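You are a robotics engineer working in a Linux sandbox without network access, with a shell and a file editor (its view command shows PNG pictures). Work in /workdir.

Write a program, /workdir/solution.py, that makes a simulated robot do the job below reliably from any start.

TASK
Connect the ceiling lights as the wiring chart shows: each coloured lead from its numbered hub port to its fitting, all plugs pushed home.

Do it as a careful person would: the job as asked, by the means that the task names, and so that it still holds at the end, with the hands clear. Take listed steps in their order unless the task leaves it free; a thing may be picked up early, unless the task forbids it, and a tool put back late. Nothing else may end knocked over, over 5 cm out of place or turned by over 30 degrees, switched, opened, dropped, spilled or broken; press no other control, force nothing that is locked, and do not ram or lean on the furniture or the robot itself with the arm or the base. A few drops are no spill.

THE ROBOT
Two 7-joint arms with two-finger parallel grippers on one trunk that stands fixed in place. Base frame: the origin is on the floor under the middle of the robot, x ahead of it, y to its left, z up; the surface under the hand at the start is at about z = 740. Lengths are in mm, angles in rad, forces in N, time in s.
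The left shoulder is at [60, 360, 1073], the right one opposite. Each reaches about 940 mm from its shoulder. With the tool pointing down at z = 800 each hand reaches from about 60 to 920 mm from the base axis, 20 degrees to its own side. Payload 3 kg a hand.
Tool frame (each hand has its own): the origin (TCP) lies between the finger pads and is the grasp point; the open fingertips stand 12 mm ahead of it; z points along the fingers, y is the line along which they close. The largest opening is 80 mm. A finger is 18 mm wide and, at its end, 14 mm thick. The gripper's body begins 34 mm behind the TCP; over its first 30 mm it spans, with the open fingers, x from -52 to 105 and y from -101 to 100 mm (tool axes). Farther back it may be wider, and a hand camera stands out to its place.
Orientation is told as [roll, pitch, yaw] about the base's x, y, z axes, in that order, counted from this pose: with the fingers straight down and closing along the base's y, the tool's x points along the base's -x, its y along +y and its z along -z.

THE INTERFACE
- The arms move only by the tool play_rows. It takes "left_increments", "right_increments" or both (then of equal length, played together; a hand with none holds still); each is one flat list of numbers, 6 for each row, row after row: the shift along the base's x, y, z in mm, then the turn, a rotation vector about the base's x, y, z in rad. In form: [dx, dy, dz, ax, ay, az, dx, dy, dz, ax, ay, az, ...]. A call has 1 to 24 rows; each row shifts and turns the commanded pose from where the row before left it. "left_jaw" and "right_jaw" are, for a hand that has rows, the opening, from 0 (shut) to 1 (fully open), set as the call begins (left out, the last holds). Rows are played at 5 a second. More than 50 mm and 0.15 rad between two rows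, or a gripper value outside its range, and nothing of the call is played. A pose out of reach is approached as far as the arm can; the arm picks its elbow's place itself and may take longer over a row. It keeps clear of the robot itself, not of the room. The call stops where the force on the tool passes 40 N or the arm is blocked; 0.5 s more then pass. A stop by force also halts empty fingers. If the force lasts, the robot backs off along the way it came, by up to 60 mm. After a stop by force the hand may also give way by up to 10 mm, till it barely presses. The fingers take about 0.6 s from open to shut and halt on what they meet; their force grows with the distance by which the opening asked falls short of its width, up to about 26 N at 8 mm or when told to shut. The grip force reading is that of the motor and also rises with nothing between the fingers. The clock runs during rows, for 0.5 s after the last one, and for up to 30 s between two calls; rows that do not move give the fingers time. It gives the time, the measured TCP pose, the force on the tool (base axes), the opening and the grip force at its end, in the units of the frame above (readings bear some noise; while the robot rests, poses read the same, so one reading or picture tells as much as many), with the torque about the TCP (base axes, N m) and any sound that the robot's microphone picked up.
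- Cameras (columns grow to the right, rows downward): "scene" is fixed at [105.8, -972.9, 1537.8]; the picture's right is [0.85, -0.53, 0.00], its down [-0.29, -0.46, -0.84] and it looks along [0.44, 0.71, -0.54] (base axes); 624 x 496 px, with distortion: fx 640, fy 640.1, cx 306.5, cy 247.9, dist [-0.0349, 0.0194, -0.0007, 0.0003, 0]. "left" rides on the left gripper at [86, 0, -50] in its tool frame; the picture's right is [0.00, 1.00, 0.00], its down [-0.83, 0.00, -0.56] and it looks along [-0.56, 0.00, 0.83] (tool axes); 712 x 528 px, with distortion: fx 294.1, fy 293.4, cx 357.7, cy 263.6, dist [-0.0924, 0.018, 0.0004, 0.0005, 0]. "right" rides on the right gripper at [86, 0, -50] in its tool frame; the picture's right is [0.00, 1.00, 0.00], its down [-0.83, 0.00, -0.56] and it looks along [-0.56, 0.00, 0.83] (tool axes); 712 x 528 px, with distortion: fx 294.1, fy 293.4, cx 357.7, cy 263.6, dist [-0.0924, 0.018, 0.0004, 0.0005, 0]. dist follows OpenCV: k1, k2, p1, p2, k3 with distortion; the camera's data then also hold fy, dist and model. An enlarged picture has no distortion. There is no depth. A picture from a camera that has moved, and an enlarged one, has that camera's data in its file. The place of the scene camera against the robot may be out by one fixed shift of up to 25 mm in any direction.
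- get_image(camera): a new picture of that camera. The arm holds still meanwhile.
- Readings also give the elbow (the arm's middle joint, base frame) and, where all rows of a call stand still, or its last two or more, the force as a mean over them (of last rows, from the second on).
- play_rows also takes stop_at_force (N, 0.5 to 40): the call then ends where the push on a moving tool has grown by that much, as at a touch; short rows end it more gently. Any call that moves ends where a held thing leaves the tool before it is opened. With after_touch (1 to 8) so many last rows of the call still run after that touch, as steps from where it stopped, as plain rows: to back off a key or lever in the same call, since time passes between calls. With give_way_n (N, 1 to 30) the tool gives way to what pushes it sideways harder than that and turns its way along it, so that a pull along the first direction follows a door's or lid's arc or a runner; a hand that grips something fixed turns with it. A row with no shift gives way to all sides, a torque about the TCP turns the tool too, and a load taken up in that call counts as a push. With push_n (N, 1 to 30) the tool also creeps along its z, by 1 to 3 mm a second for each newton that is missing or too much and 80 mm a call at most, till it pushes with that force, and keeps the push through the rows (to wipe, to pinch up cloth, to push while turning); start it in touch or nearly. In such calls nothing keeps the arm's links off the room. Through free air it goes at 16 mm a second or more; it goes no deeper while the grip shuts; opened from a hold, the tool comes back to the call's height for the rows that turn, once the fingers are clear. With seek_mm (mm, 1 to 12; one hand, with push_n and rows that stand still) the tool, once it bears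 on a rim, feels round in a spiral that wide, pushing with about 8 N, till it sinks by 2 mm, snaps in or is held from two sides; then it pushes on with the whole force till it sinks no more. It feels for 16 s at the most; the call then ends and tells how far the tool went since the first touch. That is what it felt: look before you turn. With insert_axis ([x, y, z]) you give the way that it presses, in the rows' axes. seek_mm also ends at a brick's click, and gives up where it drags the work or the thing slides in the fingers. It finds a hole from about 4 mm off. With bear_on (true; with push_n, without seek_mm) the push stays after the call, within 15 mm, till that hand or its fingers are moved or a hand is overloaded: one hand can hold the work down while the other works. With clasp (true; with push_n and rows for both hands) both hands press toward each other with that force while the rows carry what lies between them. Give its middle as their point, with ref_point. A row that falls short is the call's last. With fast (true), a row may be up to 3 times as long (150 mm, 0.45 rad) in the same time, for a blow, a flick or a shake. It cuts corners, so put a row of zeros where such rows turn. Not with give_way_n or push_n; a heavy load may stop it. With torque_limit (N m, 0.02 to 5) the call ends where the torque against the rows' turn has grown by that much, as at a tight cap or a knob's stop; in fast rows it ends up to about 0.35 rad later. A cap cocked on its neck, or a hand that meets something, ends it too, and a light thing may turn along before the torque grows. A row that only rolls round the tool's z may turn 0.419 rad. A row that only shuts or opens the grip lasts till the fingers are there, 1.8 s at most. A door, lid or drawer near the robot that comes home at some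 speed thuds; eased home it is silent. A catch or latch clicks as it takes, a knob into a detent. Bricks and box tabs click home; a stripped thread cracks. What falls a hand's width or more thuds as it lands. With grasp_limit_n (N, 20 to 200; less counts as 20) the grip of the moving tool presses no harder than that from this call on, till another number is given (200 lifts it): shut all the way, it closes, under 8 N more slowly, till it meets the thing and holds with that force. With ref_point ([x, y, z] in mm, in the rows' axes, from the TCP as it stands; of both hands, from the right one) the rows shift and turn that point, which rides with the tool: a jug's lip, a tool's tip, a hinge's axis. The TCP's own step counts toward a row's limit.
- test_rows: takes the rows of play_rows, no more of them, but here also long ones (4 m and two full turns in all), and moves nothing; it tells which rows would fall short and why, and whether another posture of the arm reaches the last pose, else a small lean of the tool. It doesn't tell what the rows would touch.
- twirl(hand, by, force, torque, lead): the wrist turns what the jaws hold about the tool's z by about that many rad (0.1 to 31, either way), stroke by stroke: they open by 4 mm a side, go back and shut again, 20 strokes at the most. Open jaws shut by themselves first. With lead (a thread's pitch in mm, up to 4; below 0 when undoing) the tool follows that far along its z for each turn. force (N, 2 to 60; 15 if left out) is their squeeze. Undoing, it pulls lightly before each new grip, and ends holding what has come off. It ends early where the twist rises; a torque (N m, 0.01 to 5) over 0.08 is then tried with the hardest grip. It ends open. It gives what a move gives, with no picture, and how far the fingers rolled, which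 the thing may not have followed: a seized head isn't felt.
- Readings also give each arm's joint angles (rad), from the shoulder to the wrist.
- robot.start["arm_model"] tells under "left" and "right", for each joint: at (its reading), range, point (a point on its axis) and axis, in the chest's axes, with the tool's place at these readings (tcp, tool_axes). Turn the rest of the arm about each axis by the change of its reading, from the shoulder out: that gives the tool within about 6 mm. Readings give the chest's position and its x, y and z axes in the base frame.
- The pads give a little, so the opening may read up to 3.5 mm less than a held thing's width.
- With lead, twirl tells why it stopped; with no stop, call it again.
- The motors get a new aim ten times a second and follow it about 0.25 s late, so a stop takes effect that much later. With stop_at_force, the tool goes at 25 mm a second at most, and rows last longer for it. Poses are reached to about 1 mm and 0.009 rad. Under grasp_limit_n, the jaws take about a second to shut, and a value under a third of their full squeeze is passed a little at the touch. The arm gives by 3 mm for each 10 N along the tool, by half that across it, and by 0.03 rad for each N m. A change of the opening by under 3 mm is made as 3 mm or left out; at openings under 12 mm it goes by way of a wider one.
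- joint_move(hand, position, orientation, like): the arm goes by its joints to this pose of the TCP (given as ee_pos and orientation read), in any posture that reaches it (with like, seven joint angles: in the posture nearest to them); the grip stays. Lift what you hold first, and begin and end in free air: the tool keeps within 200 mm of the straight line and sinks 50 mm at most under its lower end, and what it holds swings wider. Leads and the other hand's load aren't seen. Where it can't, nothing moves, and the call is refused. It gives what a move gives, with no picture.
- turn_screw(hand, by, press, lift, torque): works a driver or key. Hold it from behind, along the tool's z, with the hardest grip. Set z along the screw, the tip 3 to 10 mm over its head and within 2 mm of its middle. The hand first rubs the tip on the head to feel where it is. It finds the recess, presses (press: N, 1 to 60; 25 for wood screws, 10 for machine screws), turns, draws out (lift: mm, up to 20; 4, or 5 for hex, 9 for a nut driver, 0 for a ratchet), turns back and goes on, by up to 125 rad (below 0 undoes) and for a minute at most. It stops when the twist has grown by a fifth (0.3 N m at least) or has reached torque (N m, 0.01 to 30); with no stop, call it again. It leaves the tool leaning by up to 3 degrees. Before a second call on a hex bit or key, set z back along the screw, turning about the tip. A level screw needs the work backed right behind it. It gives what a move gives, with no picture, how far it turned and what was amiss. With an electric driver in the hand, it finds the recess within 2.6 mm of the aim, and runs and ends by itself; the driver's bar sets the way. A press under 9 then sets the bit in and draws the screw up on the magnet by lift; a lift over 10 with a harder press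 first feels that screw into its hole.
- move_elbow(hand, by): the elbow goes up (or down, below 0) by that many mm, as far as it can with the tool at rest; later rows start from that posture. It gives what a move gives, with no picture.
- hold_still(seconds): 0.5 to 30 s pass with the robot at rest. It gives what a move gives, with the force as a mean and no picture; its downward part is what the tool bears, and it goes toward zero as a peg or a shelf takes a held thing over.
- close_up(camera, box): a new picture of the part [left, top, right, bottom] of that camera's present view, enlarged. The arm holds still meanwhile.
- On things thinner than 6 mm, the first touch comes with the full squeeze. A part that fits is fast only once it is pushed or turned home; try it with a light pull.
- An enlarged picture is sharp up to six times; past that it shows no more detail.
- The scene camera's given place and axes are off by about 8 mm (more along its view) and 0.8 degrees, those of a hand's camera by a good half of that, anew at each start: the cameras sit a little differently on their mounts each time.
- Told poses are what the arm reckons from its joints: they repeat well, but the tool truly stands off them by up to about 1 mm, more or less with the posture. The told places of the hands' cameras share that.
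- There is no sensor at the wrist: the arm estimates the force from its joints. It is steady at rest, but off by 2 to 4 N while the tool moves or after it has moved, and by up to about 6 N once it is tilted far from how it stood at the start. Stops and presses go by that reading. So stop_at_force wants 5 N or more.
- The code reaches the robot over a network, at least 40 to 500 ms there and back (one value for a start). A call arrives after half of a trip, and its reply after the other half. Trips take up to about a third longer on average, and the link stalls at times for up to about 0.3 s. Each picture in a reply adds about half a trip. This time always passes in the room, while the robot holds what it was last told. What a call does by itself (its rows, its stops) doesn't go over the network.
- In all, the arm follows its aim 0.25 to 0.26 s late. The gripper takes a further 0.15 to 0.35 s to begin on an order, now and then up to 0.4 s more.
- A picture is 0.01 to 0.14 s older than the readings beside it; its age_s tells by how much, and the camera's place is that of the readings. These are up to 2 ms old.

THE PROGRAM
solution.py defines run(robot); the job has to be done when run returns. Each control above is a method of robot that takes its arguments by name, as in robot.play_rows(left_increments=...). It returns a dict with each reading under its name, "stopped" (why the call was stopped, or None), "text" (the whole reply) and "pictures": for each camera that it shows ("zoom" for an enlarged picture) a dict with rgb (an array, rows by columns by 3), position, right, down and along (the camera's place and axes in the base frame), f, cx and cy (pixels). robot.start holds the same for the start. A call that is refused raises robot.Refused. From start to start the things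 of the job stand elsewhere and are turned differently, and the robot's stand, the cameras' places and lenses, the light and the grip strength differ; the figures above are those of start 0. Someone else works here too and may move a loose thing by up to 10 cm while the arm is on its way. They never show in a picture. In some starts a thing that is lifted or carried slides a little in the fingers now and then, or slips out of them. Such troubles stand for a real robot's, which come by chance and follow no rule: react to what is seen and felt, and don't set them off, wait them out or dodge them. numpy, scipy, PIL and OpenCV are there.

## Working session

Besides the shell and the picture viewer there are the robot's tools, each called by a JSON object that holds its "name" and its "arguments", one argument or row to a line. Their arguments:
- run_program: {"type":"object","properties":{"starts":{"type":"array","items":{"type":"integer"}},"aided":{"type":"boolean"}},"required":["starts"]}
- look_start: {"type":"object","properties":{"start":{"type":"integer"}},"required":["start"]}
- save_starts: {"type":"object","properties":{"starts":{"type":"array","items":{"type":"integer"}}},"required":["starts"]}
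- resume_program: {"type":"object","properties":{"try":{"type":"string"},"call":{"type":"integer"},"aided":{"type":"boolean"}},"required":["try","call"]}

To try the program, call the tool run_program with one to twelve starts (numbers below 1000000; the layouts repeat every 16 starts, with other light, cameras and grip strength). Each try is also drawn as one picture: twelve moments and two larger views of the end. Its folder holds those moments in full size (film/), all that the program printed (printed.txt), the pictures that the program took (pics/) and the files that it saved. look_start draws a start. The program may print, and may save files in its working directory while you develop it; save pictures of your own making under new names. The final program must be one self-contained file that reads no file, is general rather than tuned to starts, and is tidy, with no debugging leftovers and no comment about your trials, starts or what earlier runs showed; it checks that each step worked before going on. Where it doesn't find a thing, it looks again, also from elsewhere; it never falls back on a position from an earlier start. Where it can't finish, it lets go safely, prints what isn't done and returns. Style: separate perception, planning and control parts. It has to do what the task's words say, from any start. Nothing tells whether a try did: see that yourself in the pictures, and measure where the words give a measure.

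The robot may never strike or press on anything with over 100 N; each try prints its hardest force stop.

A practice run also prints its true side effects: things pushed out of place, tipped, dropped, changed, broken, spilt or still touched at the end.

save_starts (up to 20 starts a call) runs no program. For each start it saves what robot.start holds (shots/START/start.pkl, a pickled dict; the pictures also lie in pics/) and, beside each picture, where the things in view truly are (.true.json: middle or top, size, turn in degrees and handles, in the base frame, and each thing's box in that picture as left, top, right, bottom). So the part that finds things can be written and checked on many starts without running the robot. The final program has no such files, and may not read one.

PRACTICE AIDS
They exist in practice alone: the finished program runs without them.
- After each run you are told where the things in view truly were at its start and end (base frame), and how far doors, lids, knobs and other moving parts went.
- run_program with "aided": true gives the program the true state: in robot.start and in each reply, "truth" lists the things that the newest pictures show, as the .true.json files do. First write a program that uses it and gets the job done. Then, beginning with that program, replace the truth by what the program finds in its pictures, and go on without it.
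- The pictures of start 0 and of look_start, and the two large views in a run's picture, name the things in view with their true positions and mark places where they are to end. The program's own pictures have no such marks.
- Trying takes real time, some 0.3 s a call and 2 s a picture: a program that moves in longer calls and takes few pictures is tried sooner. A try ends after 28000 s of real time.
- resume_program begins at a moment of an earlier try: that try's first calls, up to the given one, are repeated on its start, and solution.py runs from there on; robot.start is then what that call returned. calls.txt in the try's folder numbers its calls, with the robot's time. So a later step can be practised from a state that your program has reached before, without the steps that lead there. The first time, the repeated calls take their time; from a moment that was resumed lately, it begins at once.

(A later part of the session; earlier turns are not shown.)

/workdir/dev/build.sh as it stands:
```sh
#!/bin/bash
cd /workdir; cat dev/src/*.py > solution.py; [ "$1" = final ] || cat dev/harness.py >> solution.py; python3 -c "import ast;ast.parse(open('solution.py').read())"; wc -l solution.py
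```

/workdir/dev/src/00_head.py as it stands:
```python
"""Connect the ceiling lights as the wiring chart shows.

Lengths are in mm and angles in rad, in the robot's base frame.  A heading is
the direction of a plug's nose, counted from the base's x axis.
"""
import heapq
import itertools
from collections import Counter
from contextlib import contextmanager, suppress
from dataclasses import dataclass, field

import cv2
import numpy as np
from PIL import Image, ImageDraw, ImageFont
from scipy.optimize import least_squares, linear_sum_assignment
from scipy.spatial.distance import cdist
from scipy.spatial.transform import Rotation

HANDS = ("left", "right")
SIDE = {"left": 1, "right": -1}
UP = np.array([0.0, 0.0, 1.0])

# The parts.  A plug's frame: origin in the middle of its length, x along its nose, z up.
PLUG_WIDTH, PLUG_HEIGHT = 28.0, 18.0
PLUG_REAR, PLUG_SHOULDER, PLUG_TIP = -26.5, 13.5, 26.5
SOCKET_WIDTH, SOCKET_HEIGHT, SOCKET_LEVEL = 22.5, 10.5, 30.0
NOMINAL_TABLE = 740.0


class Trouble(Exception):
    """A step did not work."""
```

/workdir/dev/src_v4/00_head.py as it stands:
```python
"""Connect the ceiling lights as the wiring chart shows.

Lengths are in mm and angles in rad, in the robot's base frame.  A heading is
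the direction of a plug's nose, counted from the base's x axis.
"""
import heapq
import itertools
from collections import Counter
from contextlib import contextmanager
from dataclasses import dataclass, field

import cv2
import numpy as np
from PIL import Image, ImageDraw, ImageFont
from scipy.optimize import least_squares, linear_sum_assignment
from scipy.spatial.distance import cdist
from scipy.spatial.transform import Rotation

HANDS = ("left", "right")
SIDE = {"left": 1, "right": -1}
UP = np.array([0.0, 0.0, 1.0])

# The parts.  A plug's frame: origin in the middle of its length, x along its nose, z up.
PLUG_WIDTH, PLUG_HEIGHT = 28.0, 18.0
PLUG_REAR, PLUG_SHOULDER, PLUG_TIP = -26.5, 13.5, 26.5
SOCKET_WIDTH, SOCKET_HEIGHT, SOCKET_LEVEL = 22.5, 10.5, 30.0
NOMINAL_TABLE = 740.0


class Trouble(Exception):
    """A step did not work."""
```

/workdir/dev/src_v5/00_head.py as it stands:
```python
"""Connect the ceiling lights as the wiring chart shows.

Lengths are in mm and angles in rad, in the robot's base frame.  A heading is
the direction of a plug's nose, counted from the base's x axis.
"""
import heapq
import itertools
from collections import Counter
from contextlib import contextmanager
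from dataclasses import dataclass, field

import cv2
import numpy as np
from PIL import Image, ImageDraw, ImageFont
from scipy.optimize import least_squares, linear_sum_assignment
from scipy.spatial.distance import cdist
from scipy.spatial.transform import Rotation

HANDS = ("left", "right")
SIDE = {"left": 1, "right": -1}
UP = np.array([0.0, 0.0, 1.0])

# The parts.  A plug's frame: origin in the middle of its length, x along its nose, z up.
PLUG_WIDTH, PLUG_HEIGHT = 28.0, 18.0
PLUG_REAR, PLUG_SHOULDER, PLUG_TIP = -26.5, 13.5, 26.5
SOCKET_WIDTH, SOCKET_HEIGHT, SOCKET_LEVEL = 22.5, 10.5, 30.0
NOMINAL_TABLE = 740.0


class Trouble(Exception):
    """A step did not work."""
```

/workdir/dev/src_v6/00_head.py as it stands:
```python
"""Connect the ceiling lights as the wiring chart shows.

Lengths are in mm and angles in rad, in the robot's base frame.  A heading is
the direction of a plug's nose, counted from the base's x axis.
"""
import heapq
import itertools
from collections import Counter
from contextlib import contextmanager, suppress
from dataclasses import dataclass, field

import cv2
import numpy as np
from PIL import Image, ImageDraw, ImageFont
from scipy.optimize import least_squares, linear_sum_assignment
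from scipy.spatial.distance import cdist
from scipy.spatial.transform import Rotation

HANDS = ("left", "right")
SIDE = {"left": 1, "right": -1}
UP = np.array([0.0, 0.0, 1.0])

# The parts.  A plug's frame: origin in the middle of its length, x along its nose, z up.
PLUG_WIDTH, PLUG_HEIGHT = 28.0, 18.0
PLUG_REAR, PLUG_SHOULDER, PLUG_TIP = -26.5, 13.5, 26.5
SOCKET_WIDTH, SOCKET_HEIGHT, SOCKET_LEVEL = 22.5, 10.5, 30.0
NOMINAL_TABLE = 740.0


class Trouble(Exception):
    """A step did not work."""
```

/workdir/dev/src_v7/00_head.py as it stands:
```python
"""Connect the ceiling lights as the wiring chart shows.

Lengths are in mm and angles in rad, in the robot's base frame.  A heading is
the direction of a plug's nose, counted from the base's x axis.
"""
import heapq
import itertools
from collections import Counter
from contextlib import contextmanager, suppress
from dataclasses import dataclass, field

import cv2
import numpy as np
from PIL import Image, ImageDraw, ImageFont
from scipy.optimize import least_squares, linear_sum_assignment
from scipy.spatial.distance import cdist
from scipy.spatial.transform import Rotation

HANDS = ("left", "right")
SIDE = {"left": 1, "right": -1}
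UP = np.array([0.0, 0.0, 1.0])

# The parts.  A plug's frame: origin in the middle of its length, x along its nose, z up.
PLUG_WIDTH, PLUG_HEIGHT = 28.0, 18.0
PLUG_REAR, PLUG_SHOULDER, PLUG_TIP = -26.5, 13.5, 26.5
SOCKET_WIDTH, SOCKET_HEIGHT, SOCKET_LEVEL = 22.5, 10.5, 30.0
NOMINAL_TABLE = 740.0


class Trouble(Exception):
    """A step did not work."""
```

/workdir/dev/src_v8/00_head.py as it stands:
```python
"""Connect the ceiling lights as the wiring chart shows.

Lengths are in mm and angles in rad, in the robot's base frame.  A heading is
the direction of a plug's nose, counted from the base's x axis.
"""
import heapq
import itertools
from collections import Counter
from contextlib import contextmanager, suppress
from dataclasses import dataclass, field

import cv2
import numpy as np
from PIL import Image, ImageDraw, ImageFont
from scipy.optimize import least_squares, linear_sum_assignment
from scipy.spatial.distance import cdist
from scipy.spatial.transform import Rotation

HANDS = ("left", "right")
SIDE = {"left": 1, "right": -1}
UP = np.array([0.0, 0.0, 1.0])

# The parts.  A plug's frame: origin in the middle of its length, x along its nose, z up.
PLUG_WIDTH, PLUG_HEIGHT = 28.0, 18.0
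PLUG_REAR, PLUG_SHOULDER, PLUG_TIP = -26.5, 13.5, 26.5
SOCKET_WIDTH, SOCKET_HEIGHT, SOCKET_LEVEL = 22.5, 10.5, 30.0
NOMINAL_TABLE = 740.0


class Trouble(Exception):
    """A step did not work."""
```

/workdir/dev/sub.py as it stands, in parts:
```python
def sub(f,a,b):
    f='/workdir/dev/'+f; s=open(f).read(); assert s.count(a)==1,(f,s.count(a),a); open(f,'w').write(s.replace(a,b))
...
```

{"name": "run_program", "arguments": {
  "starts": [100,305,313,327,333,346,356,371,382,395,409,417],
  "aided": true
}}

```text
start 100: the program ran to its end; ended at 975 s after 425 calls; force stops 0; side effects: none; picture: runs/043_start100/film.png
truly, at the start (base frame, mm): white lead middle [733.0, -232.0, 744.0]; white plug middle [721.0, -75.0, 749.0], turned 24.0 degrees; white plug middle [668.0, -99.0, 749.0], turned 24.0 degrees; red lead middle [786.0, -589.0, 744.0]; red plug middle [684.0, -474.0, 749.0], turned 52.0 degrees; red plug middle [649.0, -520.0, 749.0], turned 52.0 degrees; blue lead middle [843.0, 335.0, 744.0]; blue plug middle [731.0, 436.0, 749.0], turned 54.0 degrees; blue plug middle [697.0, 389.0, 749.0], turned 54.0 degrees; black lead middle [679.0, 218.0, 744.0]; black plug middle [681.0, 64.0, 749.0], turned -168.0 degrees; black plug middle [738.0, 76.0, 749.0], turned -168.0 degrees
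truly, at the end (base frame, mm): white lead middle [615.0, 105.0, 754.0]; white plug middle [761.0, 28.0, 770.0], turned -90.0 degrees; white plug middle [761.0, 132.0, 770.0], turned -90.0 degrees; red lead middle [626.0, 111.0, 758.0]; red plug middle [761.0, -24.0, 770.0], turned -90.0 degrees; red plug middle [761.0, 247.0, 770.0], turned -90.0 degrees; blue lead middle [628.0, -225.0, 756.0]; blue plug middle [761.0, -347.0, 770.0], turned -91.0 degrees; blue plug middle [761.0, -77.0, 770.0], turned -88.0 degrees; black lead middle [634.0, -227.0, 752.0]; black plug middle [761.0, -232.0, 770.0], turned -90.0 degrees; black plug middle [761.0, -128.0, 770.0], turned -90.0 degrees
cpu 141 seated 8 troubles 0 ALL HOME

start 305: the program ran to its end; ended at 1001 s after 446 calls; force stops 0; side effects: none; picture: runs/043_start305/film.png
truly, at the start (base frame, mm): white lead middle [677.0, -289.0, 744.0]; white plug middle [694.0, -136.0, 749.0], turned 31.0 degrees; white plug middle [645.0, -166.0, 749.0], turned 32.0 degrees; red lead middle [843.0, -299.0, 785.0]; red plug middle [716.0, -315.0, 749.0], turned 109.0 degrees; red plug middle [735.0, -369.0, 749.0], turned 109.0 degrees; blue lead middle [842.0, 385.0, 744.0]; blue plug middle [716.0, 363.0, 749.0], turned 89.0 degrees; blue plug middle [715.0, 305.0, 749.0], turned 89.0 degrees; black lead middle [705.0, 142.0, 744.0]; black plug middle [678.0, -10.0, 749.0], turned -179.0 degrees; black plug middle [736.0, -9.0, 749.0], turned -179.0 degrees
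truly, at the end (base frame, mm): white lead middle [626.0, 175.0, 755.0]; white plug middle [761.0, 78.0, 770.0], turned -90.0 degrees; white plug middle [761.0, 182.0, 770.0], turned -90.0 degrees; red lead middle [641.0, 160.0, 781.0]; red plug middle [761.0, 26.0, 770.0], turned -90.0 degrees; red plug middle [761.0, 297.0, 770.0], turned -90.0 degrees; blue lead middle [638.0, -178.0, 760.0]; blue plug middle [761.0, -297.0, 770.0], turned -90.0 degrees; blue plug middle [761.0, -26.0, 771.0], turned -90.0 degrees; black lead middle [611.0, -127.0, 753.0]; black plug middle [761.0, -182.0, 770.0], turned -91.0 degrees; black plug middle [760.0, -78.0, 770.0], turned -89.0 degrees
cpu 160 seated 8 troubles 0 ALL HOME

start 313: the program ran to its end; ended at 1034 s after 427 calls; force stops 0; side effects: none; picture: runs/043_start313/film.png
truly, at the start (base frame, mm): white lead middle [660.0, -302.0, 744.0]; white plug middle [668.0, -144.0, 749.0], turned 21.0 degrees; white plug middle [614.0, -165.0, 749.0], turned 21.0 degrees; red lead middle [846.0, -401.0, 744.0]; red plug middle [726.0, -308.0, 749.0], turned 77.0 degrees; red plug middle [716.0, -365.0, 749.0], turned 79.0 degrees; blue lead middle [795.0, 373.0, 744.0]; blue plug middle [674.0, 417.0, 749.0], turned 55.0 degrees; blue plug middle [640.0, 370.0, 749.0], turned 55.0 degrees; black lead middle [621.0, 253.0, 744.0]; black plug middle [669.0, 107.0, 749.0], turned -151.0 degrees; black plug middle [720.0, 135.0, 749.0], turned -151.0 degrees
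truly, at the end (base frame, mm): white lead middle [615.0, 154.0, 754.0]; white plug middle [761.0, 78.0, 770.0], turned -90.0 degrees; white plug middle [761.0, 182.0, 770.0], turned -89.0 degrees; red lead middle [633.0, 177.0, 759.0]; red plug middle [761.0, 26.0, 770.0], turned -89.0 degrees; red plug middle [761.0, 297.0, 770.0], turned -90.0 degrees; blue lead middle [631.0, -174.0, 758.0]; blue plug middle [761.0, -297.0, 770.0], turned -90.0 degrees; blue plug middle [761.0, -26.0, 770.0], turned -90.0 degrees; black lead middle [612.0, -127.0, 753.0]; black plug middle [761.0, -182.0, 770.0], turned -90.0 degrees; black plug middle [761.0, -78.0, 770.0], turned -90.0 degrees
cpu 140 seated 8 troubles 1 ALL HOME

start 327: the program ran to its end; ended at 957 s after 437 calls; force stops 0; side effects: none; picture: runs/043_start327/film.png
truly, at the start (base frame, mm): white lead middle [618.0, -297.0, 744.0]; white plug middle [667.0, -151.0, 749.0], turned -8.0 degrees; white plug middle [610.0, -143.0, 749.0], turned -8.0 degrees; red lead middle [780.0, -379.0, 744.0]; red plug middle [716.0, -250.0, 749.0], turned 85.0 degrees; red plug middle [711.0, -308.0, 749.0], turned 85.0 degrees; blue lead middle [783.0, 407.0, 744.0]; blue plug middle [644.0, 471.0, 749.0], turned 75.0 degrees; blue plug middle [629.0, 415.0, 749.0], turned 75.0 degrees; black lead middle [712.0, 164.0, 744.0]; black plug middle [639.0, 29.0, 749.0], turned 162.0 degrees; black plug middle [694.0, 11.0, 749.0], turned 162.0 degrees
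truly, at the end (base frame, mm): white lead middle [612.0, 127.0, 754.0]; white plug middle [761.0, 78.0, 770.0], turned -90.0 degrees; white plug middle [761.0, 182.0, 770.0], turned -90.0 degrees; red lead middle [644.0, 192.0, 759.0]; red plug middle [761.0, 26.0, 770.0], turned -89.0 degrees; red plug middle [761.0, 297.0, 770.0], turned -89.0 degrees; blue lead middle [626.0, -161.0, 759.0]; blue plug middle [761.0, -297.0, 770.0], turned -90.0 degrees; blue plug middle [761.0, -26.0, 770.0], turned -89.0 degrees; black lead middle [612.0, -128.0, 754.0]; black plug middle [761.0, -182.0, 771.0], turned -90.0 degrees; black plug middle [761.0, -78.0, 770.0], turned -90.0 degrees
cpu 149 seated 8 troubles 0 ALL HOME

start 333: the program ran to its end; ended at 1008 s after 423 calls; force stops 0; side effects: none; picture: runs/043_start333/film.png
truly, at the start (base frame, mm): white lead middle [695.0, -292.0, 744.0]; white plug middle [647.0, -145.0, 749.0], turned 29.0 degrees; white plug middle [596.0, -173.0, 749.0], turned 29.0 degrees; red lead middle [801.0, -554.0, 744.0]; red plug middle [656.0, -504.0, 749.0], turned 82.0 degrees; red plug middle [648.0, -561.0, 749.0], turned 82.0 degrees; blue lead middle [803.0, 355.0, 744.0]; blue plug middle [649.0, 347.0, 749.0], turned 104.0 degrees; blue plug middle [663.0, 290.0, 749.0], turned 104.0 degrees; black lead middle [652.0, 184.0, 744.0]; black plug middle [648.0, 36.0, 749.0], turned -170.0 degrees; black plug middle [705.0, 46.0, 749.0], turned -170.0 degrees
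truly, at the end (base frame, mm): white lead middle [612.0, 27.0, 754.0]; white plug middle [761.0, -22.0, 770.0], turned -90.0 degrees; white plug middle [761.0, 82.0, 770.0], turned -90.0 degrees; red lead middle [626.0, 61.0, 759.0]; red plug middle [761.0, -74.0, 770.0], turned -90.0 degrees; red plug middle [761.0, 197.0, 770.0], turned -90.0 degrees; blue lead middle [627.0, -260.0, 757.0]; blue plug middle [761.0, -397.0, 770.0], turned -90.0 degrees; blue plug middle [761.0, -126.0, 770.0], turned -90.0 degrees; black lead middle [617.0, -238.0, 753.0]; black plug middle [761.0, -282.0, 770.0], turned -90.0 degrees; black plug middle [761.0, -178.0, 770.0], turned -90.0 degrees
cpu 137 seated 8 troubles 0 ALL HOME

start 346: the program ran to its end; ended at 1043 s after 443 calls; force stops 0; side effects: none; picture: runs/043_start346/film.png
truly, at the start (base frame, mm): white lead middle [667.0, -258.0, 744.0]; white plug middle [727.0, -114.0, 749.0], turned -7.0 degrees; white plug middle [670.0, -107.0, 749.0], turned -7.0 degrees; red lead middle [798.0, -471.0, 744.0]; red plug middle [675.0, -380.0, 749.0], turned 64.0 degrees; red plug middle [650.0, -432.0, 749.0], turned 64.0 degrees; blue lead middle [799.0, 382.0, 745.0]; blue plug middle [711.0, 316.0, 749.0], turned 97.0 degrees; blue plug middle [718.0, 258.0, 749.0], turned 97.0 degrees; black lead middle [663.0, 251.0, 744.0]; black plug middle [611.0, 134.0, 749.0], turned 141.0 degrees; black plug middle [656.0, 97.0, 749.0], turned 141.0 degrees
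truly, at the end (base frame, mm): white lead middle [614.0, 149.0, 753.0]; white plug middle [761.0, 78.0, 770.0], turned -90.0 degrees; white plug middle [761.0, 182.0, 770.0], turned -90.0 degrees; red lead middle [626.0, 161.0, 758.0]; red plug middle [761.0, 26.0, 770.0], turned -90.0 degrees; red plug middle [761.0, 297.0, 770.0], turned -90.0 degrees; blue lead middle [641.0, -188.0, 761.0]; blue plug middle [761.0, -297.0, 770.0], turned -90.0 degrees; blue plug middle [761.0, -26.0, 770.0], turned -90.0 degrees; black lead middle [626.0, -175.0, 753.0]; black plug middle [761.0, -182.0, 770.0], turned -90.0 degrees; black plug middle [761.0, -78.0, 770.0], turned -90.0 degrees
cpu 156 seated 8 troubles 0 ALL HOME

start 356: the program ran to its end; ended at 940 s after 421 calls; force stops 0; side effects: none; picture: runs/043_start356/film.png
truly, at the start (base frame, mm): white lead middle [733.0, -232.0, 744.0]; white plug middle [721.0, -75.0, 749.0], turned 24.0 degrees; white plug middle [668.0, -99.0, 749.0], turned 24.0 degrees; red lead middle [786.0, -589.0, 744.0]; red plug middle [684.0, -474.0, 749.0], turned 52.0 degrees; red plug middle [649.0, -520.0, 749.0], turned 52.0 degrees; blue lead middle [843.0, 335.0, 744.0]; blue plug middle [731.0, 436.0, 749.0], turned 54.0 degrees; blue plug middle [697.0, 389.0, 749.0], turned 54.0 degrees; black lead middle [679.0, 218.0, 744.0]; black plug middle [681.0, 64.0, 749.0], turned -168.0 degrees; black plug middle [738.0, 76.0, 749.0], turned -168.0 degrees
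truly, at the end (base frame, mm): white lead middle [632.0, 123.0, 763.0]; white plug middle [761.0, 28.0, 770.0], turned -90.0 degrees; white plug middle [761.0, 132.0, 770.0], turned -90.0 degrees; red lead middle [628.0, 126.0, 778.0]; red plug middle [761.0, -24.0, 770.0], turned -90.0 degrees; red plug middle [761.0, 247.0, 770.0], turned -90.0 degrees; blue lead middle [629.0, -223.0, 756.0]; blue plug middle [761.0, -347.0, 770.0], turned -90.0 degrees; blue plug middle [761.0, -76.0, 770.0], turned -90.0 degrees; black lead middle [634.0, -226.0, 752.0]; black plug middle [761.0, -232.0, 770.0], turned -90.0 degrees; black plug middle [761.0, -128.0, 770.0], turned -90.0 degrees
cpu 134 seated 8 troubles 0 ALL HOME

start 371: the program ran to its end; ended at 860 s after 414 calls; force stops 0; side effects: none; picture: runs/043_start371/film.png
truly, at the start (base frame, mm): white lead middle [690.0, -203.0, 744.0]; white plug middle [679.0, -49.0, 749.0], turned 15.0 degrees; white plug middle [623.0, -64.0, 749.0], turned 15.0 degrees; red lead middle [807.0, -378.0, 744.0]; red plug middle [651.0, -394.0, 749.0], turned 124.0 degrees; red plug middle [683.0, -442.0, 749.0], turned 124.0 degrees; blue lead middle [822.0, 483.0, 744.0]; blue plug middle [668.0, 476.0, 749.0], turned 103.0 degrees; blue plug middle [682.0, 420.0, 749.0], turned 103.0 degrees; black lead middle [569.0, 189.0, 744.0]; black plug middle [597.0, 37.0, 749.0], turned -159.0 degrees; black plug middle [651.0, 59.0, 749.0], turned -159.0 degrees
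truly, at the end (base frame, mm): white lead middle [612.0, 126.0, 754.0]; white plug middle [761.0, 78.0, 770.0], turned -90.0 degrees; white plug middle [761.0, 182.0, 770.0], turned -89.0 degrees; red lead middle [628.0, 174.0, 758.0]; red plug middle [760.0, 27.0, 770.0], turned -91.0 degrees; red plug middle [761.0, 297.0, 770.0], turned -90.0 degrees; blue lead middle [626.0, -160.0, 759.0]; blue plug middle [761.0, -297.0, 770.0], turned -90.0 degrees; blue plug middle [761.0, -26.0, 770.0], turned -90.0 degrees; black lead middle [612.0, -135.0, 754.0]; black plug middle [761.0, -182.0, 770.0], turned -90.0 degrees; black plug middle [761.0, -78.0, 770.0], turned -89.0 degrees
cpu 138 seated 8 troubles 0 ALL HOME

start 382: the program ran to its end; ended at 1036 s after 446 calls; force stops 0; side effects: none; picture: runs/043_start382/film.png
truly, at the start (base frame, mm): white lead middle [592.0, -211.0, 744.0]; white plug middle [696.0, -97.0, 749.0], turned -31.0 degrees; white plug middle [646.0, -66.0, 749.0], turned -31.0 degrees; red lead middle [788.0, -397.0, 744.0]; red plug middle [635.0, -371.0, 749.0], turned 94.0 degrees; red plug middle [639.0, -428.0, 749.0], turned 94.0 degrees; blue lead middle [732.0, 457.0, 744.0]; blue plug middle [585.0, 412.0, 749.0], turned 118.0 degrees; blue plug middle [613.0, 360.0, 749.0], turned 118.0 degrees; black lead middle [662.0, 174.0, 744.0]; black plug middle [648.0, 21.0, 749.0], turned -174.0 degrees; black plug middle [706.0, 26.0, 749.0], turned -174.0 degrees
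truly, at the end (base frame, mm): white lead middle [612.0, 130.0, 754.0]; white plug middle [761.0, 78.0, 770.0], turned -90.0 degrees; white plug middle [761.0, 182.0, 770.0], turned -90.0 degrees; red lead middle [625.0, 165.0, 759.0]; red plug middle [761.0, 26.0, 770.0], turned -91.0 degrees; red plug middle [761.0, 297.0, 770.0], turned -89.0 degrees; blue lead middle [628.0, -172.0, 756.0]; blue plug middle [761.0, -297.0, 770.0], turned -90.0 degrees; blue plug middle [761.0, -26.0, 770.0], turned -89.0 degrees; black lead middle [634.0, -175.0, 752.0]; black plug middle [761.0, -182.0, 770.0], turned -90.0 degrees; black plug middle [761.0, -78.0, 770.0], turned -90.0 degrees
cpu 169 seated 8 troubles 0 ALL HOME

start 395: the program ran to its end; ended at 957 s after 425 calls; force stops 0; side effects: none; picture: runs/043_start395/film.png
truly, at the start (base frame, mm): white lead middle [708.0, -300.0, 744.0]; white plug middle [664.0, -152.0, 749.0], turned 27.0 degrees; white plug middle [613.0, -179.0, 749.0], turned 27.0 degrees; red lead middle [744.0, -567.0, 744.0]; red plug middle [626.0, -468.0, 749.0], turned 61.0 degrees; red plug middle [597.0, -518.0, 749.0], turned 61.0 degrees; blue lead middle [837.0, 400.0, 744.0]; blue plug middle [684.0, 401.0, 749.0], turned 100.0 degrees; blue plug middle [694.0, 344.0, 749.0], turned 100.0 degrees; black lead middle [687.0, 241.0, 744.0]; black plug middle [685.0, 107.0, 749.0], turned 169.0 degrees; black plug middle [742.0, 96.0, 749.0], turned 169.0 degrees; wiring chart middle [971.0, 24.0, 873.0], turned -90.0 degrees
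truly, at the end (base frame, mm): white lead middle [612.0, 87.0, 754.0]; white plug middle [761.0, 28.0, 770.0], turned -90.0 degrees; white plug middle [761.0, 132.0, 770.0], turned -90.0 degrees; red lead middle [626.0, 112.0, 758.0]; red plug middle [761.0, -24.0, 770.0], turned -91.0 degrees; red plug middle [761.0, 247.0, 770.0], turned -90.0 degrees; blue lead middle [631.0, -231.0, 755.0]; blue plug middle [761.0, -347.0, 770.0], turned -90.0 degrees; blue plug middle [761.0, -76.0, 770.0], turned -90.0 degrees; black lead middle [643.0, -236.0, 752.0]; black plug middle [761.0, -232.0, 770.0], turned -90.0 degrees; black plug middle [761.0, -128.0, 770.0], turned -90.0 degrees
cpu 137 seated 8 troubles 0 ALL HOME

start 409: the program ran to its end; ended at 1004 s after 438 calls; force stops 0; side effects: none; picture: runs/043_start409/film.png
truly, at the start (base frame, mm): white lead middle [660.0, -302.0, 744.0]; white plug middle [668.0, -144.0, 749.0], turned 21.0 degrees; white plug middle [614.0, -165.0, 749.0], turned 21.0 degrees; red lead middle [846.0, -401.0, 744.0]; red plug middle [726.0, -308.0, 749.0], turned 77.0 degrees; red plug middle [716.0, -365.0, 749.0], turned 79.0 degrees; blue lead middle [795.0, 373.0, 744.0]; blue plug middle [674.0, 417.0, 749.0], turned 55.0 degrees; blue plug middle [640.0, 370.0, 749.0], turned 55.0 degrees; black lead middle [621.0, 253.0, 744.0]; black plug middle [669.0, 107.0, 749.0], turned -151.0 degrees; black plug middle [720.0, 135.0, 749.0], turned -151.0 degrees
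truly, at the end (base frame, mm): white lead middle [618.0, 162.0, 755.0]; white plug middle [761.0, 78.0, 770.0], turned -90.0 degrees; white plug middle [761.0, 182.0, 770.0], turned -90.0 degrees; red lead middle [634.0, 175.0, 757.0]; red plug middle [761.0, 26.0, 770.0], turned -90.0 degrees; red plug middle [761.0, 297.0, 770.0], turned -90.0 degrees; blue lead middle [631.0, -174.0, 757.0]; blue plug middle [761.0, -297.0, 770.0], turned -90.0 degrees; blue plug middle [761.0, -26.0, 770.0], turned -90.0 degrees; black lead middle [612.0, -127.0, 753.0]; black plug middle [761.0, -182.0, 770.0], turned -90.0 degrees; black plug middle [761.0, -78.0, 770.0], turned -90.0 degrees
cpu 143 seated 8 troubles 1 ALL HOME

start 417: the program ran to its end; ended at 1169 s after 451 calls; force stops 0; side effects: none; picture: runs/043_start417/film.png
truly, at the start (base frame, mm): white lead middle [677.0, -289.0, 744.0]; white plug middle [694.0, -136.0, 749.0], turned 31.0 degrees; white plug middle [645.0, -166.0, 749.0], turned 32.0 degrees; red lead middle [843.0, -299.0, 785.0]; red plug middle [716.0, -315.0, 749.0], turned 109.0 degrees; red plug middle [735.0, -369.0, 749.0], turned 109.0 degrees; blue lead middle [842.0, 385.0, 744.0]; blue plug middle [716.0, 363.0, 749.0], turned 89.0 degrees; blue plug middle [715.0, 305.0, 749.0], turned 89.0 degrees; black lead middle [705.0, 142.0, 744.0]; black plug middle [678.0, -10.0, 749.0], turned -179.0 degrees; black plug middle [736.0, -9.0, 749.0], turned -179.0 degrees
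truly, at the end (base frame, mm): white lead middle [626.0, 175.0, 755.0]; white plug middle [761.0, 78.0, 770.0], turned -90.0 degrees; white plug middle [761.0, 182.0, 770.0], turned -90.0 degrees; red lead middle [641.0, 160.0, 783.0]; red plug middle [761.0, 26.0, 770.0], turned -90.0 degrees; red plug middle [761.0, 297.0, 770.0], turned -89.0 degrees; blue lead middle [638.0, -178.0, 760.0]; blue plug middle [761.0, -297.0, 770.0], turned -90.0 degrees; blue plug middle [761.0, -26.0, 770.0], turned -90.0 degrees; black lead middle [612.0, -128.0, 753.0]; black plug middle [761.0, -182.0, 770.0], turned -90.0 degrees; black plug middle [761.0, -78.0, 770.0], turned -90.0 degrees
cpu 163 seated 8 troubles 0 ALL HOME
```

```bash
cd /workdir; for r in runs/043_*; do echo "== $r $(grep -c ' gap ' $r/lines.txt)"; grep -E ': |NOSNAP|UNWIND|PRESS' $r/lines.txt | grep -v REACH | cut -c1-140; done; cp -r dev/src dev/src_v8; ls runs | tail -3
```

```text
== runs/043_start100 8
== runs/043_start305 8
== runs/043_start313 8
[155 397s] Laying out the red lead: the right arm cannot get there
[157 400s] UNWIND
== runs/043_start327 8
== runs/043_start333 8
== runs/043_start346 8
== runs/043_start356 8
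== runs/043_start371 8
== runs/043_start382 8
== runs/043_start395 8
== runs/043_start409 8
[157 389s] Laying out the red lead: the right arm cannot get there
[159 392s] UNWIND
== runs/043_start417 8
043_start395
043_start409
043_start417
```

```bash
cd /workdir/dev; cat > /tmp/e.py <<'E'
from sub import *
sub('src/00_head.py','''Lengths are in mm and angles in rad, in the robot's base frame.  A heading is
the direction of a plug's nose, counted from the base's x axis.
''','''The hand cameras survey the table, the sockets and the chart.  Each lead is
laid out near its fitting, its plugs are pushed in one by one until they snap,
and at the end every socket is inspected.

Lengths are in mm and angles in rad, in the robot's base frame.  A heading is
the direction of a plug's nose, counted from the base's x axis.
''')
E
PYTHONPATH=. python /tmp/e.py; ./build.sh final; cd ..; grep -n 'print(\|open(\|pickle\|truth\|import \|start [0-9]\|trial' solution.py; awk 'length>120' solution.py | wc -l; tail -15 solution.py; cp solution.py dev/solution_final_v8.py; md5sum solution.py
```

```text
1564 solution.py
10:import heapq
11:import itertools
12:from collections import Counter
13:from contextlib import contextmanager, suppress
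14:from dataclasses import dataclass, field
16:import cv2
17:import numpy as np
18:from PIL import Image, ImageDraw, ImageFont
19:from scipy.optimize import least_squares, linear_sum_assignment
20:from scipy.spatial.distance import cdist
21:from scipy.spatial.transform import Rotation
1254:            print(f"{what}: {trouble}")
1561:        print(f"Stopped early: {error!r}")
1564:    print("Not connected: " + "; ".join(undone) if undone else "All leads are connected.")
0
    def left_undone(self):
        if self.bench is None:
            return ["any lead, as the sockets or the chart could not be made out"]
        return [f"the {lead.colour} lead to {name}" for lead in self.bench.leads for name in lead.open_sockets()]


def run(robot):
    job = Job(robot)
    try:
        job.work()
    except Exception as error:
        print(f"Stopped early: {error!r}")
    job.withdraw()
    undone = job.left_undone()
    print("Not connected: " + "; ".join(undone) if undone else "All leads are connected.")
de91cf6ad5e73e41dd212237495e4eac  solution.py
```

{"name": "run_program", "arguments": {
  "starts": [5008,5009,5010,5011,5012,5013,5014,5015]
}}

```text
start 5008: the program ran to its end; ended at 1016 s after 461 calls; force stops 1, the hardest at 40 N; side effects: none; picture: runs/044_start5008/film.png
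truly, at the start (base frame, mm): white lead middle [679.0, -192.0, 744.0]; white plug middle [631.0, -46.0, 749.0], turned 29.0 degrees; white plug middle [580.0, -74.0, 749.0], turned 29.0 degrees; red lead middle [788.0, -453.0, 744.0]; red plug middle [647.0, -392.0, 749.0], turned 77.0 degrees; red plug middle [634.0, -449.0, 749.0], turned 77.0 degrees; blue lead middle [750.0, 412.0, 744.0]; blue plug middle [597.0, 415.0, 749.0], turned 100.0 degrees; blue plug middle [607.0, 358.0, 750.0], turned 100.0 degrees; black lead middle [586.0, 275.0, 744.0]; black plug middle [637.0, 130.0, 749.0], turned -149.0 degrees; black plug middle [687.0, 159.0, 749.0], turned -149.0 degrees
truly, at the end (base frame, mm): white lead middle [612.0, 127.0, 754.0]; white plug middle [761.0, 78.0, 770.0], turned -90.0 degrees; white plug middle [761.0, 182.0, 770.0], turned -90.0 degrees; red lead middle [626.0, 162.0, 759.0]; red plug middle [761.0, 26.0, 770.0], turned -90.0 degrees; red plug middle [761.0, 297.0, 770.0], turned -90.0 degrees; blue lead middle [627.0, -160.0, 758.0]; blue plug middle [761.0, -297.0, 770.0], turned -90.0 degrees; blue plug middle [761.0, -26.0, 770.0], turned -90.0 degrees; black lead middle [612.0, -134.0, 753.0]; black plug middle [761.0, -182.0, 770.0], turned -90.0 degrees; black plug middle [761.0, -78.0, 770.0], turned -90.0 degrees
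All leads are connected.

start 5009: the program ran to its end; ended at 1087 s after 453 calls; force stops 0; side effects: none; picture: runs/044_start5009/film.png
truly, at the start (base frame, mm): white lead middle [677.0, -289.0, 744.0]; white plug middle [694.0, -136.0, 749.0], turned 31.0 degrees; white plug middle [645.0, -166.0, 749.0], turned 32.0 degrees; red lead middle [843.0, -299.0, 785.0]; red plug middle [716.0, -315.0, 749.0], turned 109.0 degrees; red plug middle [735.0, -369.0, 749.0], turned 109.0 degrees; blue lead middle [842.0, 385.0, 744.0]; blue plug middle [716.0, 363.0, 749.0], turned 89.0 degrees; blue plug middle [715.0, 305.0, 749.0], turned 89.0 degrees; black lead middle [705.0, 142.0, 744.0]; black plug middle [678.0, -10.0, 749.0], turned -179.0 degrees; black plug middle [736.0, -9.0, 749.0], turned -179.0 degrees
truly, at the end (base frame, mm): white lead middle [626.0, 175.0, 755.0]; white plug middle [761.0, 78.0, 770.0], turned -90.0 degrees; white plug middle [761.0, 182.0, 770.0], turned -90.0 degrees; red lead middle [640.0, 159.0, 788.0]; red plug middle [761.0, 26.0, 770.0], turned -90.0 degrees; red plug middle [760.0, 296.0, 770.0], turned -88.0 degrees; blue lead middle [638.0, -178.0, 760.0]; blue plug middle [761.0, -296.0, 770.0], turned -91.0 degrees; blue plug middle [761.0, -26.0, 770.0], turned -90.0 degrees; black lead middle [612.0, -127.0, 753.0]; black plug middle [761.0, -182.0, 770.0], turned -90.0 degrees; black plug middle [761.0, -78.0, 770.0], turned -90.0 degrees
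All leads are connected.

start 5010: the program ran to its end; ended at 895 s after 425 calls; force stops 0; side effects: none; picture: runs/044_start5010/film.png
truly, at the start (base frame, mm): white lead middle [550.0, -200.0, 743.0]; white plug middle [644.0, -78.0, 749.0], turned -27.0 degrees; white plug middle [592.0, -52.0, 749.0], turned -27.0 degrees; red lead middle [831.0, -429.0, 744.0]; red plug middle [678.0, -410.0, 749.0], turned 93.0 degrees; red plug middle [682.0, -467.0, 749.0], turned 93.0 degrees; blue lead middle [743.0, 433.0, 744.0]; blue plug middle [590.0, 434.0, 749.0], turned 100.0 degrees; blue plug middle [600.0, 377.0, 749.0], turned 101.0 degrees; black lead middle [649.0, 291.0, 744.0]; black plug middle [633.0, 140.0, 749.0], turned -162.0 degrees; black plug middle [688.0, 158.0, 749.0], turned -162.0 degrees; wiring chart middle [980.0, -48.0, 873.0], turned -90.0 degrees
truly, at the end (base frame, mm): white lead middle [612.0, 127.0, 753.0]; white plug middle [761.0, 78.0, 770.0], turned -90.0 degrees; white plug middle [761.0, 182.0, 770.0], turned -90.0 degrees; red lead middle [626.0, 161.0, 758.0]; red plug middle [761.0, 26.0, 770.0], turned -90.0 degrees; red plug middle [761.0, 297.0, 770.0], turned -90.0 degrees; blue lead middle [627.0, -160.0, 756.0]; blue plug middle [761.0, -297.0, 770.0], turned -90.0 degrees; blue plug middle [761.0, -26.0, 770.0], turned -90.0 degrees; black lead middle [621.0, -100.0, 753.0]; black plug middle [761.0, -182.0, 770.0], turned -90.0 degrees; black plug middle [761.0, -78.0, 770.0], turned -90.0 degrees
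All leads are connected.

start 5011: the program ran to its end; ended at 929 s after 414 calls; force stops 0; side effects: none; picture: runs/044_start5011/film.png
truly, at the start (base frame, mm): white lead middle [690.0, -203.0, 744.0]; white plug middle [679.0, -49.0, 749.0], turned 15.0 degrees; white plug middle [623.0, -64.0, 749.0], turned 15.0 degrees; red lead middle [807.0, -378.0, 744.0]; red plug middle [651.0, -394.0, 749.0], turned 124.0 degrees; red plug middle [683.0, -442.0, 749.0], turned 124.0 degrees; blue lead middle [822.0, 483.0, 744.0]; blue plug middle [668.0, 476.0, 749.0], turned 103.0 degrees; blue plug middle [682.0, 420.0, 749.0], turned 103.0 degrees; black lead middle [569.0, 189.0, 744.0]; black plug middle [597.0, 37.0, 749.0], turned -159.0 degrees; black plug middle [651.0, 59.0, 749.0], turned -159.0 degrees
truly, at the end (base frame, mm): white lead middle [612.0, 127.0, 754.0]; white plug middle [761.0, 78.0, 770.0], turned -90.0 degrees; white plug middle [761.0, 182.0, 770.0], turned -90.0 degrees; red lead middle [629.0, 173.0, 758.0]; red plug middle [761.0, 26.0, 770.0], turned -90.0 degrees; red plug middle [761.0, 297.0, 770.0], turned -90.0 degrees; blue lead middle [627.0, -160.0, 758.0]; blue plug middle [761.0, -297.0, 770.0], turned -90.0 degrees; blue plug middle [761.0, -26.0, 770.0], turned -90.0 degrees; black lead middle [612.0, -127.0, 753.0]; black plug middle [761.0, -182.0, 770.0], turned -91.0 degrees; black plug middle [761.0, -78.0, 770.0], turned -90.0 degrees
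All leads are connected.

start 5012: the program ran to its end; ended at 884 s after 418 calls; force stops 0; side effects: none; picture: runs/044_start5012/film.png
truly, at the start (base frame, mm): white lead middle [733.0, -232.0, 744.0]; white plug middle [721.0, -75.0, 749.0], turned 24.0 degrees; white plug middle [668.0, -99.0, 749.0], turned 24.0 degrees; red lead middle [786.0, -589.0, 744.0]; red plug middle [684.0, -474.0, 749.0], turned 52.0 degrees; red plug middle [649.0, -520.0, 749.0], turned 52.0 degrees; blue lead middle [843.0, 335.0, 744.0]; blue plug middle [731.0, 436.0, 749.0], turned 54.0 degrees; blue plug middle [697.0, 389.0, 749.0], turned 54.0 degrees; black lead middle [679.0, 218.0, 744.0]; black plug middle [681.0, 64.0, 749.0], turned -168.0 degrees; black plug middle [738.0, 76.0, 749.0], turned -168.0 degrees
truly, at the end (base frame, mm): white lead middle [632.0, 125.0, 764.0]; white plug middle [761.0, 28.0, 770.0], turned -90.0 degrees; white plug middle [761.0, 132.0, 770.0], turned -90.0 degrees; red lead middle [628.0, 127.0, 778.0]; red plug middle [761.0, -24.0, 770.0], turned -90.0 degrees; red plug middle [761.0, 247.0, 770.0], turned -90.0 degrees; blue lead middle [628.0, -223.0, 760.0]; blue plug middle [761.0, -347.0, 770.0], turned -90.0 degrees; blue plug middle [761.0, -76.0, 770.0], turned -89.0 degrees; black lead middle [632.0, -221.0, 752.0]; black plug middle [761.0, -232.0, 770.0], turned -90.0 degrees; black plug middle [761.0, -128.0, 770.0], turned -90.0 degrees
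All leads are connected.

start 5013: the program ran to its end; ended at 849 s after 417 calls; force stops 0; side effects: none; picture: runs/044_start5013/film.png
truly, at the start (base frame, mm): white lead middle [654.0, -312.0, 744.0]; white plug middle [698.0, -162.0, 749.0], turned 0.0 degrees; white plug middle [640.0, -163.0, 749.0], turned 0.0 degrees; red lead middle [815.0, -484.0, 744.0]; red plug middle [672.0, -429.0, 749.0], turned 80.0 degrees; red plug middle [661.0, -486.0, 749.0], turned 80.0 degrees; blue lead middle [741.0, 472.0, 744.0]; blue plug middle [591.0, 439.0, 749.0], turned 113.0 degrees; blue plug middle [614.0, 385.0, 749.0], turned 113.0 degrees; black lead middle [642.0, 285.0, 744.0]; black plug middle [639.0, 134.0, 749.0], turned -164.0 degrees; black plug middle [694.0, 151.0, 749.0], turned -164.0 degrees
truly, at the end (base frame, mm): white lead middle [613.0, 139.0, 753.0]; white plug middle [761.0, 78.0, 770.0], turned -90.0 degrees; white plug middle [761.0, 182.0, 770.0], turned -90.0 degrees; red lead middle [626.0, 161.0, 758.0]; red plug middle [761.0, 26.0, 770.0], turned -90.0 degrees; red plug middle [761.0, 297.0, 770.0], turned -90.0 degrees; blue lead middle [627.0, -160.0, 758.0]; blue plug middle [761.0, -297.0, 770.0], turned -90.0 degrees; blue plug middle [761.0, -26.0, 770.0], turned -90.0 degrees; black lead middle [617.0, -118.0, 753.0]; black plug middle [761.0, -182.0, 770.0], turned -90.0 degrees; black plug middle [761.0, -78.0, 770.0], turned -90.0 degrees
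All leads are connected.

start 5014: the program ran to its end; ended at 1004 s after 412 calls; force stops 0; side effects: none; picture: runs/044_start5014/film.png
truly, at the start (base frame, mm): white lead middle [648.0, -290.0, 744.0]; white plug middle [675.0, -139.0, 749.0], turned 1.0 degrees; white plug middle [617.0, -139.0, 749.0], turned 1.0 degrees; red lead middle [795.0, -510.0, 744.0]; red plug middle [653.0, -453.0, 749.0], turned 79.0 degrees; red plug middle [641.0, -510.0, 749.0], turned 79.0 degrees; blue lead middle [754.0, 327.0, 744.0]; blue plug middle [621.0, 364.0, 749.0], turned 67.0 degrees; blue plug middle [598.0, 311.0, 749.0], turned 67.0 degrees; black lead middle [596.0, 133.0, 744.0]; black plug middle [639.0, -15.0, 749.0], turned -153.0 degrees; black plug middle [691.0, 11.0, 749.0], turned -153.0 degrees
truly, at the end (base frame, mm): white lead middle [612.0, 77.0, 753.0]; white plug middle [761.0, 28.0, 770.0], turned -90.0 degrees; white plug middle [761.0, 132.0, 770.0], turned -90.0 degrees; red lead middle [626.0, 111.0, 759.0]; red plug middle [761.0, -24.0, 770.0], turned -90.0 degrees; red plug middle [761.0, 247.0, 771.0], turned -90.0 degrees; blue lead middle [629.0, -222.0, 758.0]; blue plug middle [761.0, -347.0, 770.0], turned -90.0 degrees; blue plug middle [761.0, -76.0, 770.0], turned -90.0 degrees; black lead middle [612.0, -176.0, 754.0]; black plug middle [761.0, -232.0, 770.0], turned -91.0 degrees; black plug middle [761.0, -128.0, 770.0], turned -90.0 degrees
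All leads are connected.

start 5015: the program ran to its end; ended at 930 s after 447 calls; force stops 0; side effects: none; picture: runs/044_start5015/film.png
truly, at the start (base frame, mm): white lead middle [618.0, -297.0, 744.0]; white plug middle [667.0, -151.0, 749.0], turned -8.0 degrees; white plug middle [610.0, -143.0, 749.0], turned -8.0 degrees; red lead middle [780.0, -379.0, 744.0]; red plug middle [716.0, -250.0, 749.0], turned 85.0 degrees; red plug middle [711.0, -308.0, 749.0], turned 85.0 degrees; blue lead middle [783.0, 407.0, 744.0]; blue plug middle [644.0, 471.0, 749.0], turned 75.0 degrees; blue plug middle [629.0, 415.0, 749.0], turned 75.0 degrees; black lead middle [712.0, 164.0, 744.0]; black plug middle [639.0, 29.0, 749.0], turned 162.0 degrees; black plug middle [694.0, 11.0, 749.0], turned 162.0 degrees
truly, at the end (base frame, mm): white lead middle [612.0, 127.0, 753.0]; white plug middle [761.0, 78.0, 770.0], turned -90.0 degrees; white plug middle [761.0, 182.0, 770.0], turned -90.0 degrees; red lead middle [644.0, 193.0, 759.0]; red plug middle [761.0, 26.0, 770.0], turned -90.0 degrees; red plug middle [761.0, 297.0, 770.0], turned -90.0 degrees; blue lead middle [628.0, -173.0, 756.0]; blue plug middle [761.0, -297.0, 770.0], turned -90.0 degrees; blue plug middle [761.0, -26.0, 770.0], turned -89.0 degrees; black lead middle [634.0, -175.0, 752.0]; black plug middle [761.0, -182.0, 770.0], turned -90.0 degrees; black plug middle [761.0, -78.0, 770.0], turned -90.0 degrees
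All leads are connected.
```

```bash
cd /workdir/runs/044_start5008; ls; ls pics | head -3; head -3 calls.txt | cut -c1-250; grep -n -i 'force' calls.txt | grep -v stop_at_force | cut -c1-300 | head; cat printed.txt
```

```text
calls.txt
film
film.png
pics
printed.txt
solution.py
000_left.json
000_left.png
000_right.json
1 2.6 s play_rows
2 4.7 s play_rows
3 4.8 s get_image
All leads are connected.
```

```bash
cd /workdir; dev/build.sh; tail -4 runs/044_start5008/calls.txt
```

```text
1670 solution.py
458 1011.5 s play_rows
459 1014.2 s play_rows
460 1015.1 s play_rows
461 1016.2 s play_rows
```

{"name": "run_program", "arguments": {
  "starts": [5008],
  "aided": true
}}

```text
start 5008: the program ran to its end; ended at 1012 s after 461 calls; force stops 0; side effects: none; picture: runs/045_start5008/film.png
truly, at the start (base frame, mm): white lead middle [679.0, -192.0, 744.0]; white plug middle [631.0, -46.0, 749.0], turned 29.0 degrees; white plug middle [580.0, -74.0, 749.0], turned 29.0 degrees; red lead middle [788.0, -453.0, 744.0]; red plug middle [647.0, -392.0, 749.0], turned 77.0 degrees; red plug middle [634.0, -449.0, 749.0], turned 77.0 degrees; blue lead middle [750.0, 412.0, 744.0]; blue plug middle [597.0, 415.0, 749.0], turned 100.0 degrees; blue plug middle [607.0, 358.0, 750.0], turned 100.0 degrees; black lead middle [586.0, 275.0, 744.0]; black plug middle [637.0, 130.0, 749.0], turned -149.0 degrees; black plug middle [687.0, 159.0, 749.0], turned -149.0 degrees
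truly, at the end (base frame, mm): white lead middle [612.0, 138.0, 754.0]; white plug middle [761.0, 78.0, 770.0], turned -91.0 degrees; white plug middle [761.0, 182.0, 770.0], turned -90.0 degrees; red lead middle [626.0, 162.0, 758.0]; red plug middle [761.0, 26.0, 770.0], turned -91.0 degrees; red plug middle [761.0, 297.0, 770.0], turned -90.0 degrees; blue lead middle [628.0, -173.0, 756.0]; blue plug middle [761.0, -297.0, 770.0], turned -91.0 degrees; blue plug middle [761.0, -26.0, 770.0], turned -89.0 degrees; black lead middle [634.0, -175.0, 752.0]; black plug middle [761.0, -182.0, 770.0], turned -90.0 degrees; black plug middle [761.0, -78.0, 770.0], turned -90.0 degrees
cpu 164 seated 8 troubles 0 ALL HOME
```

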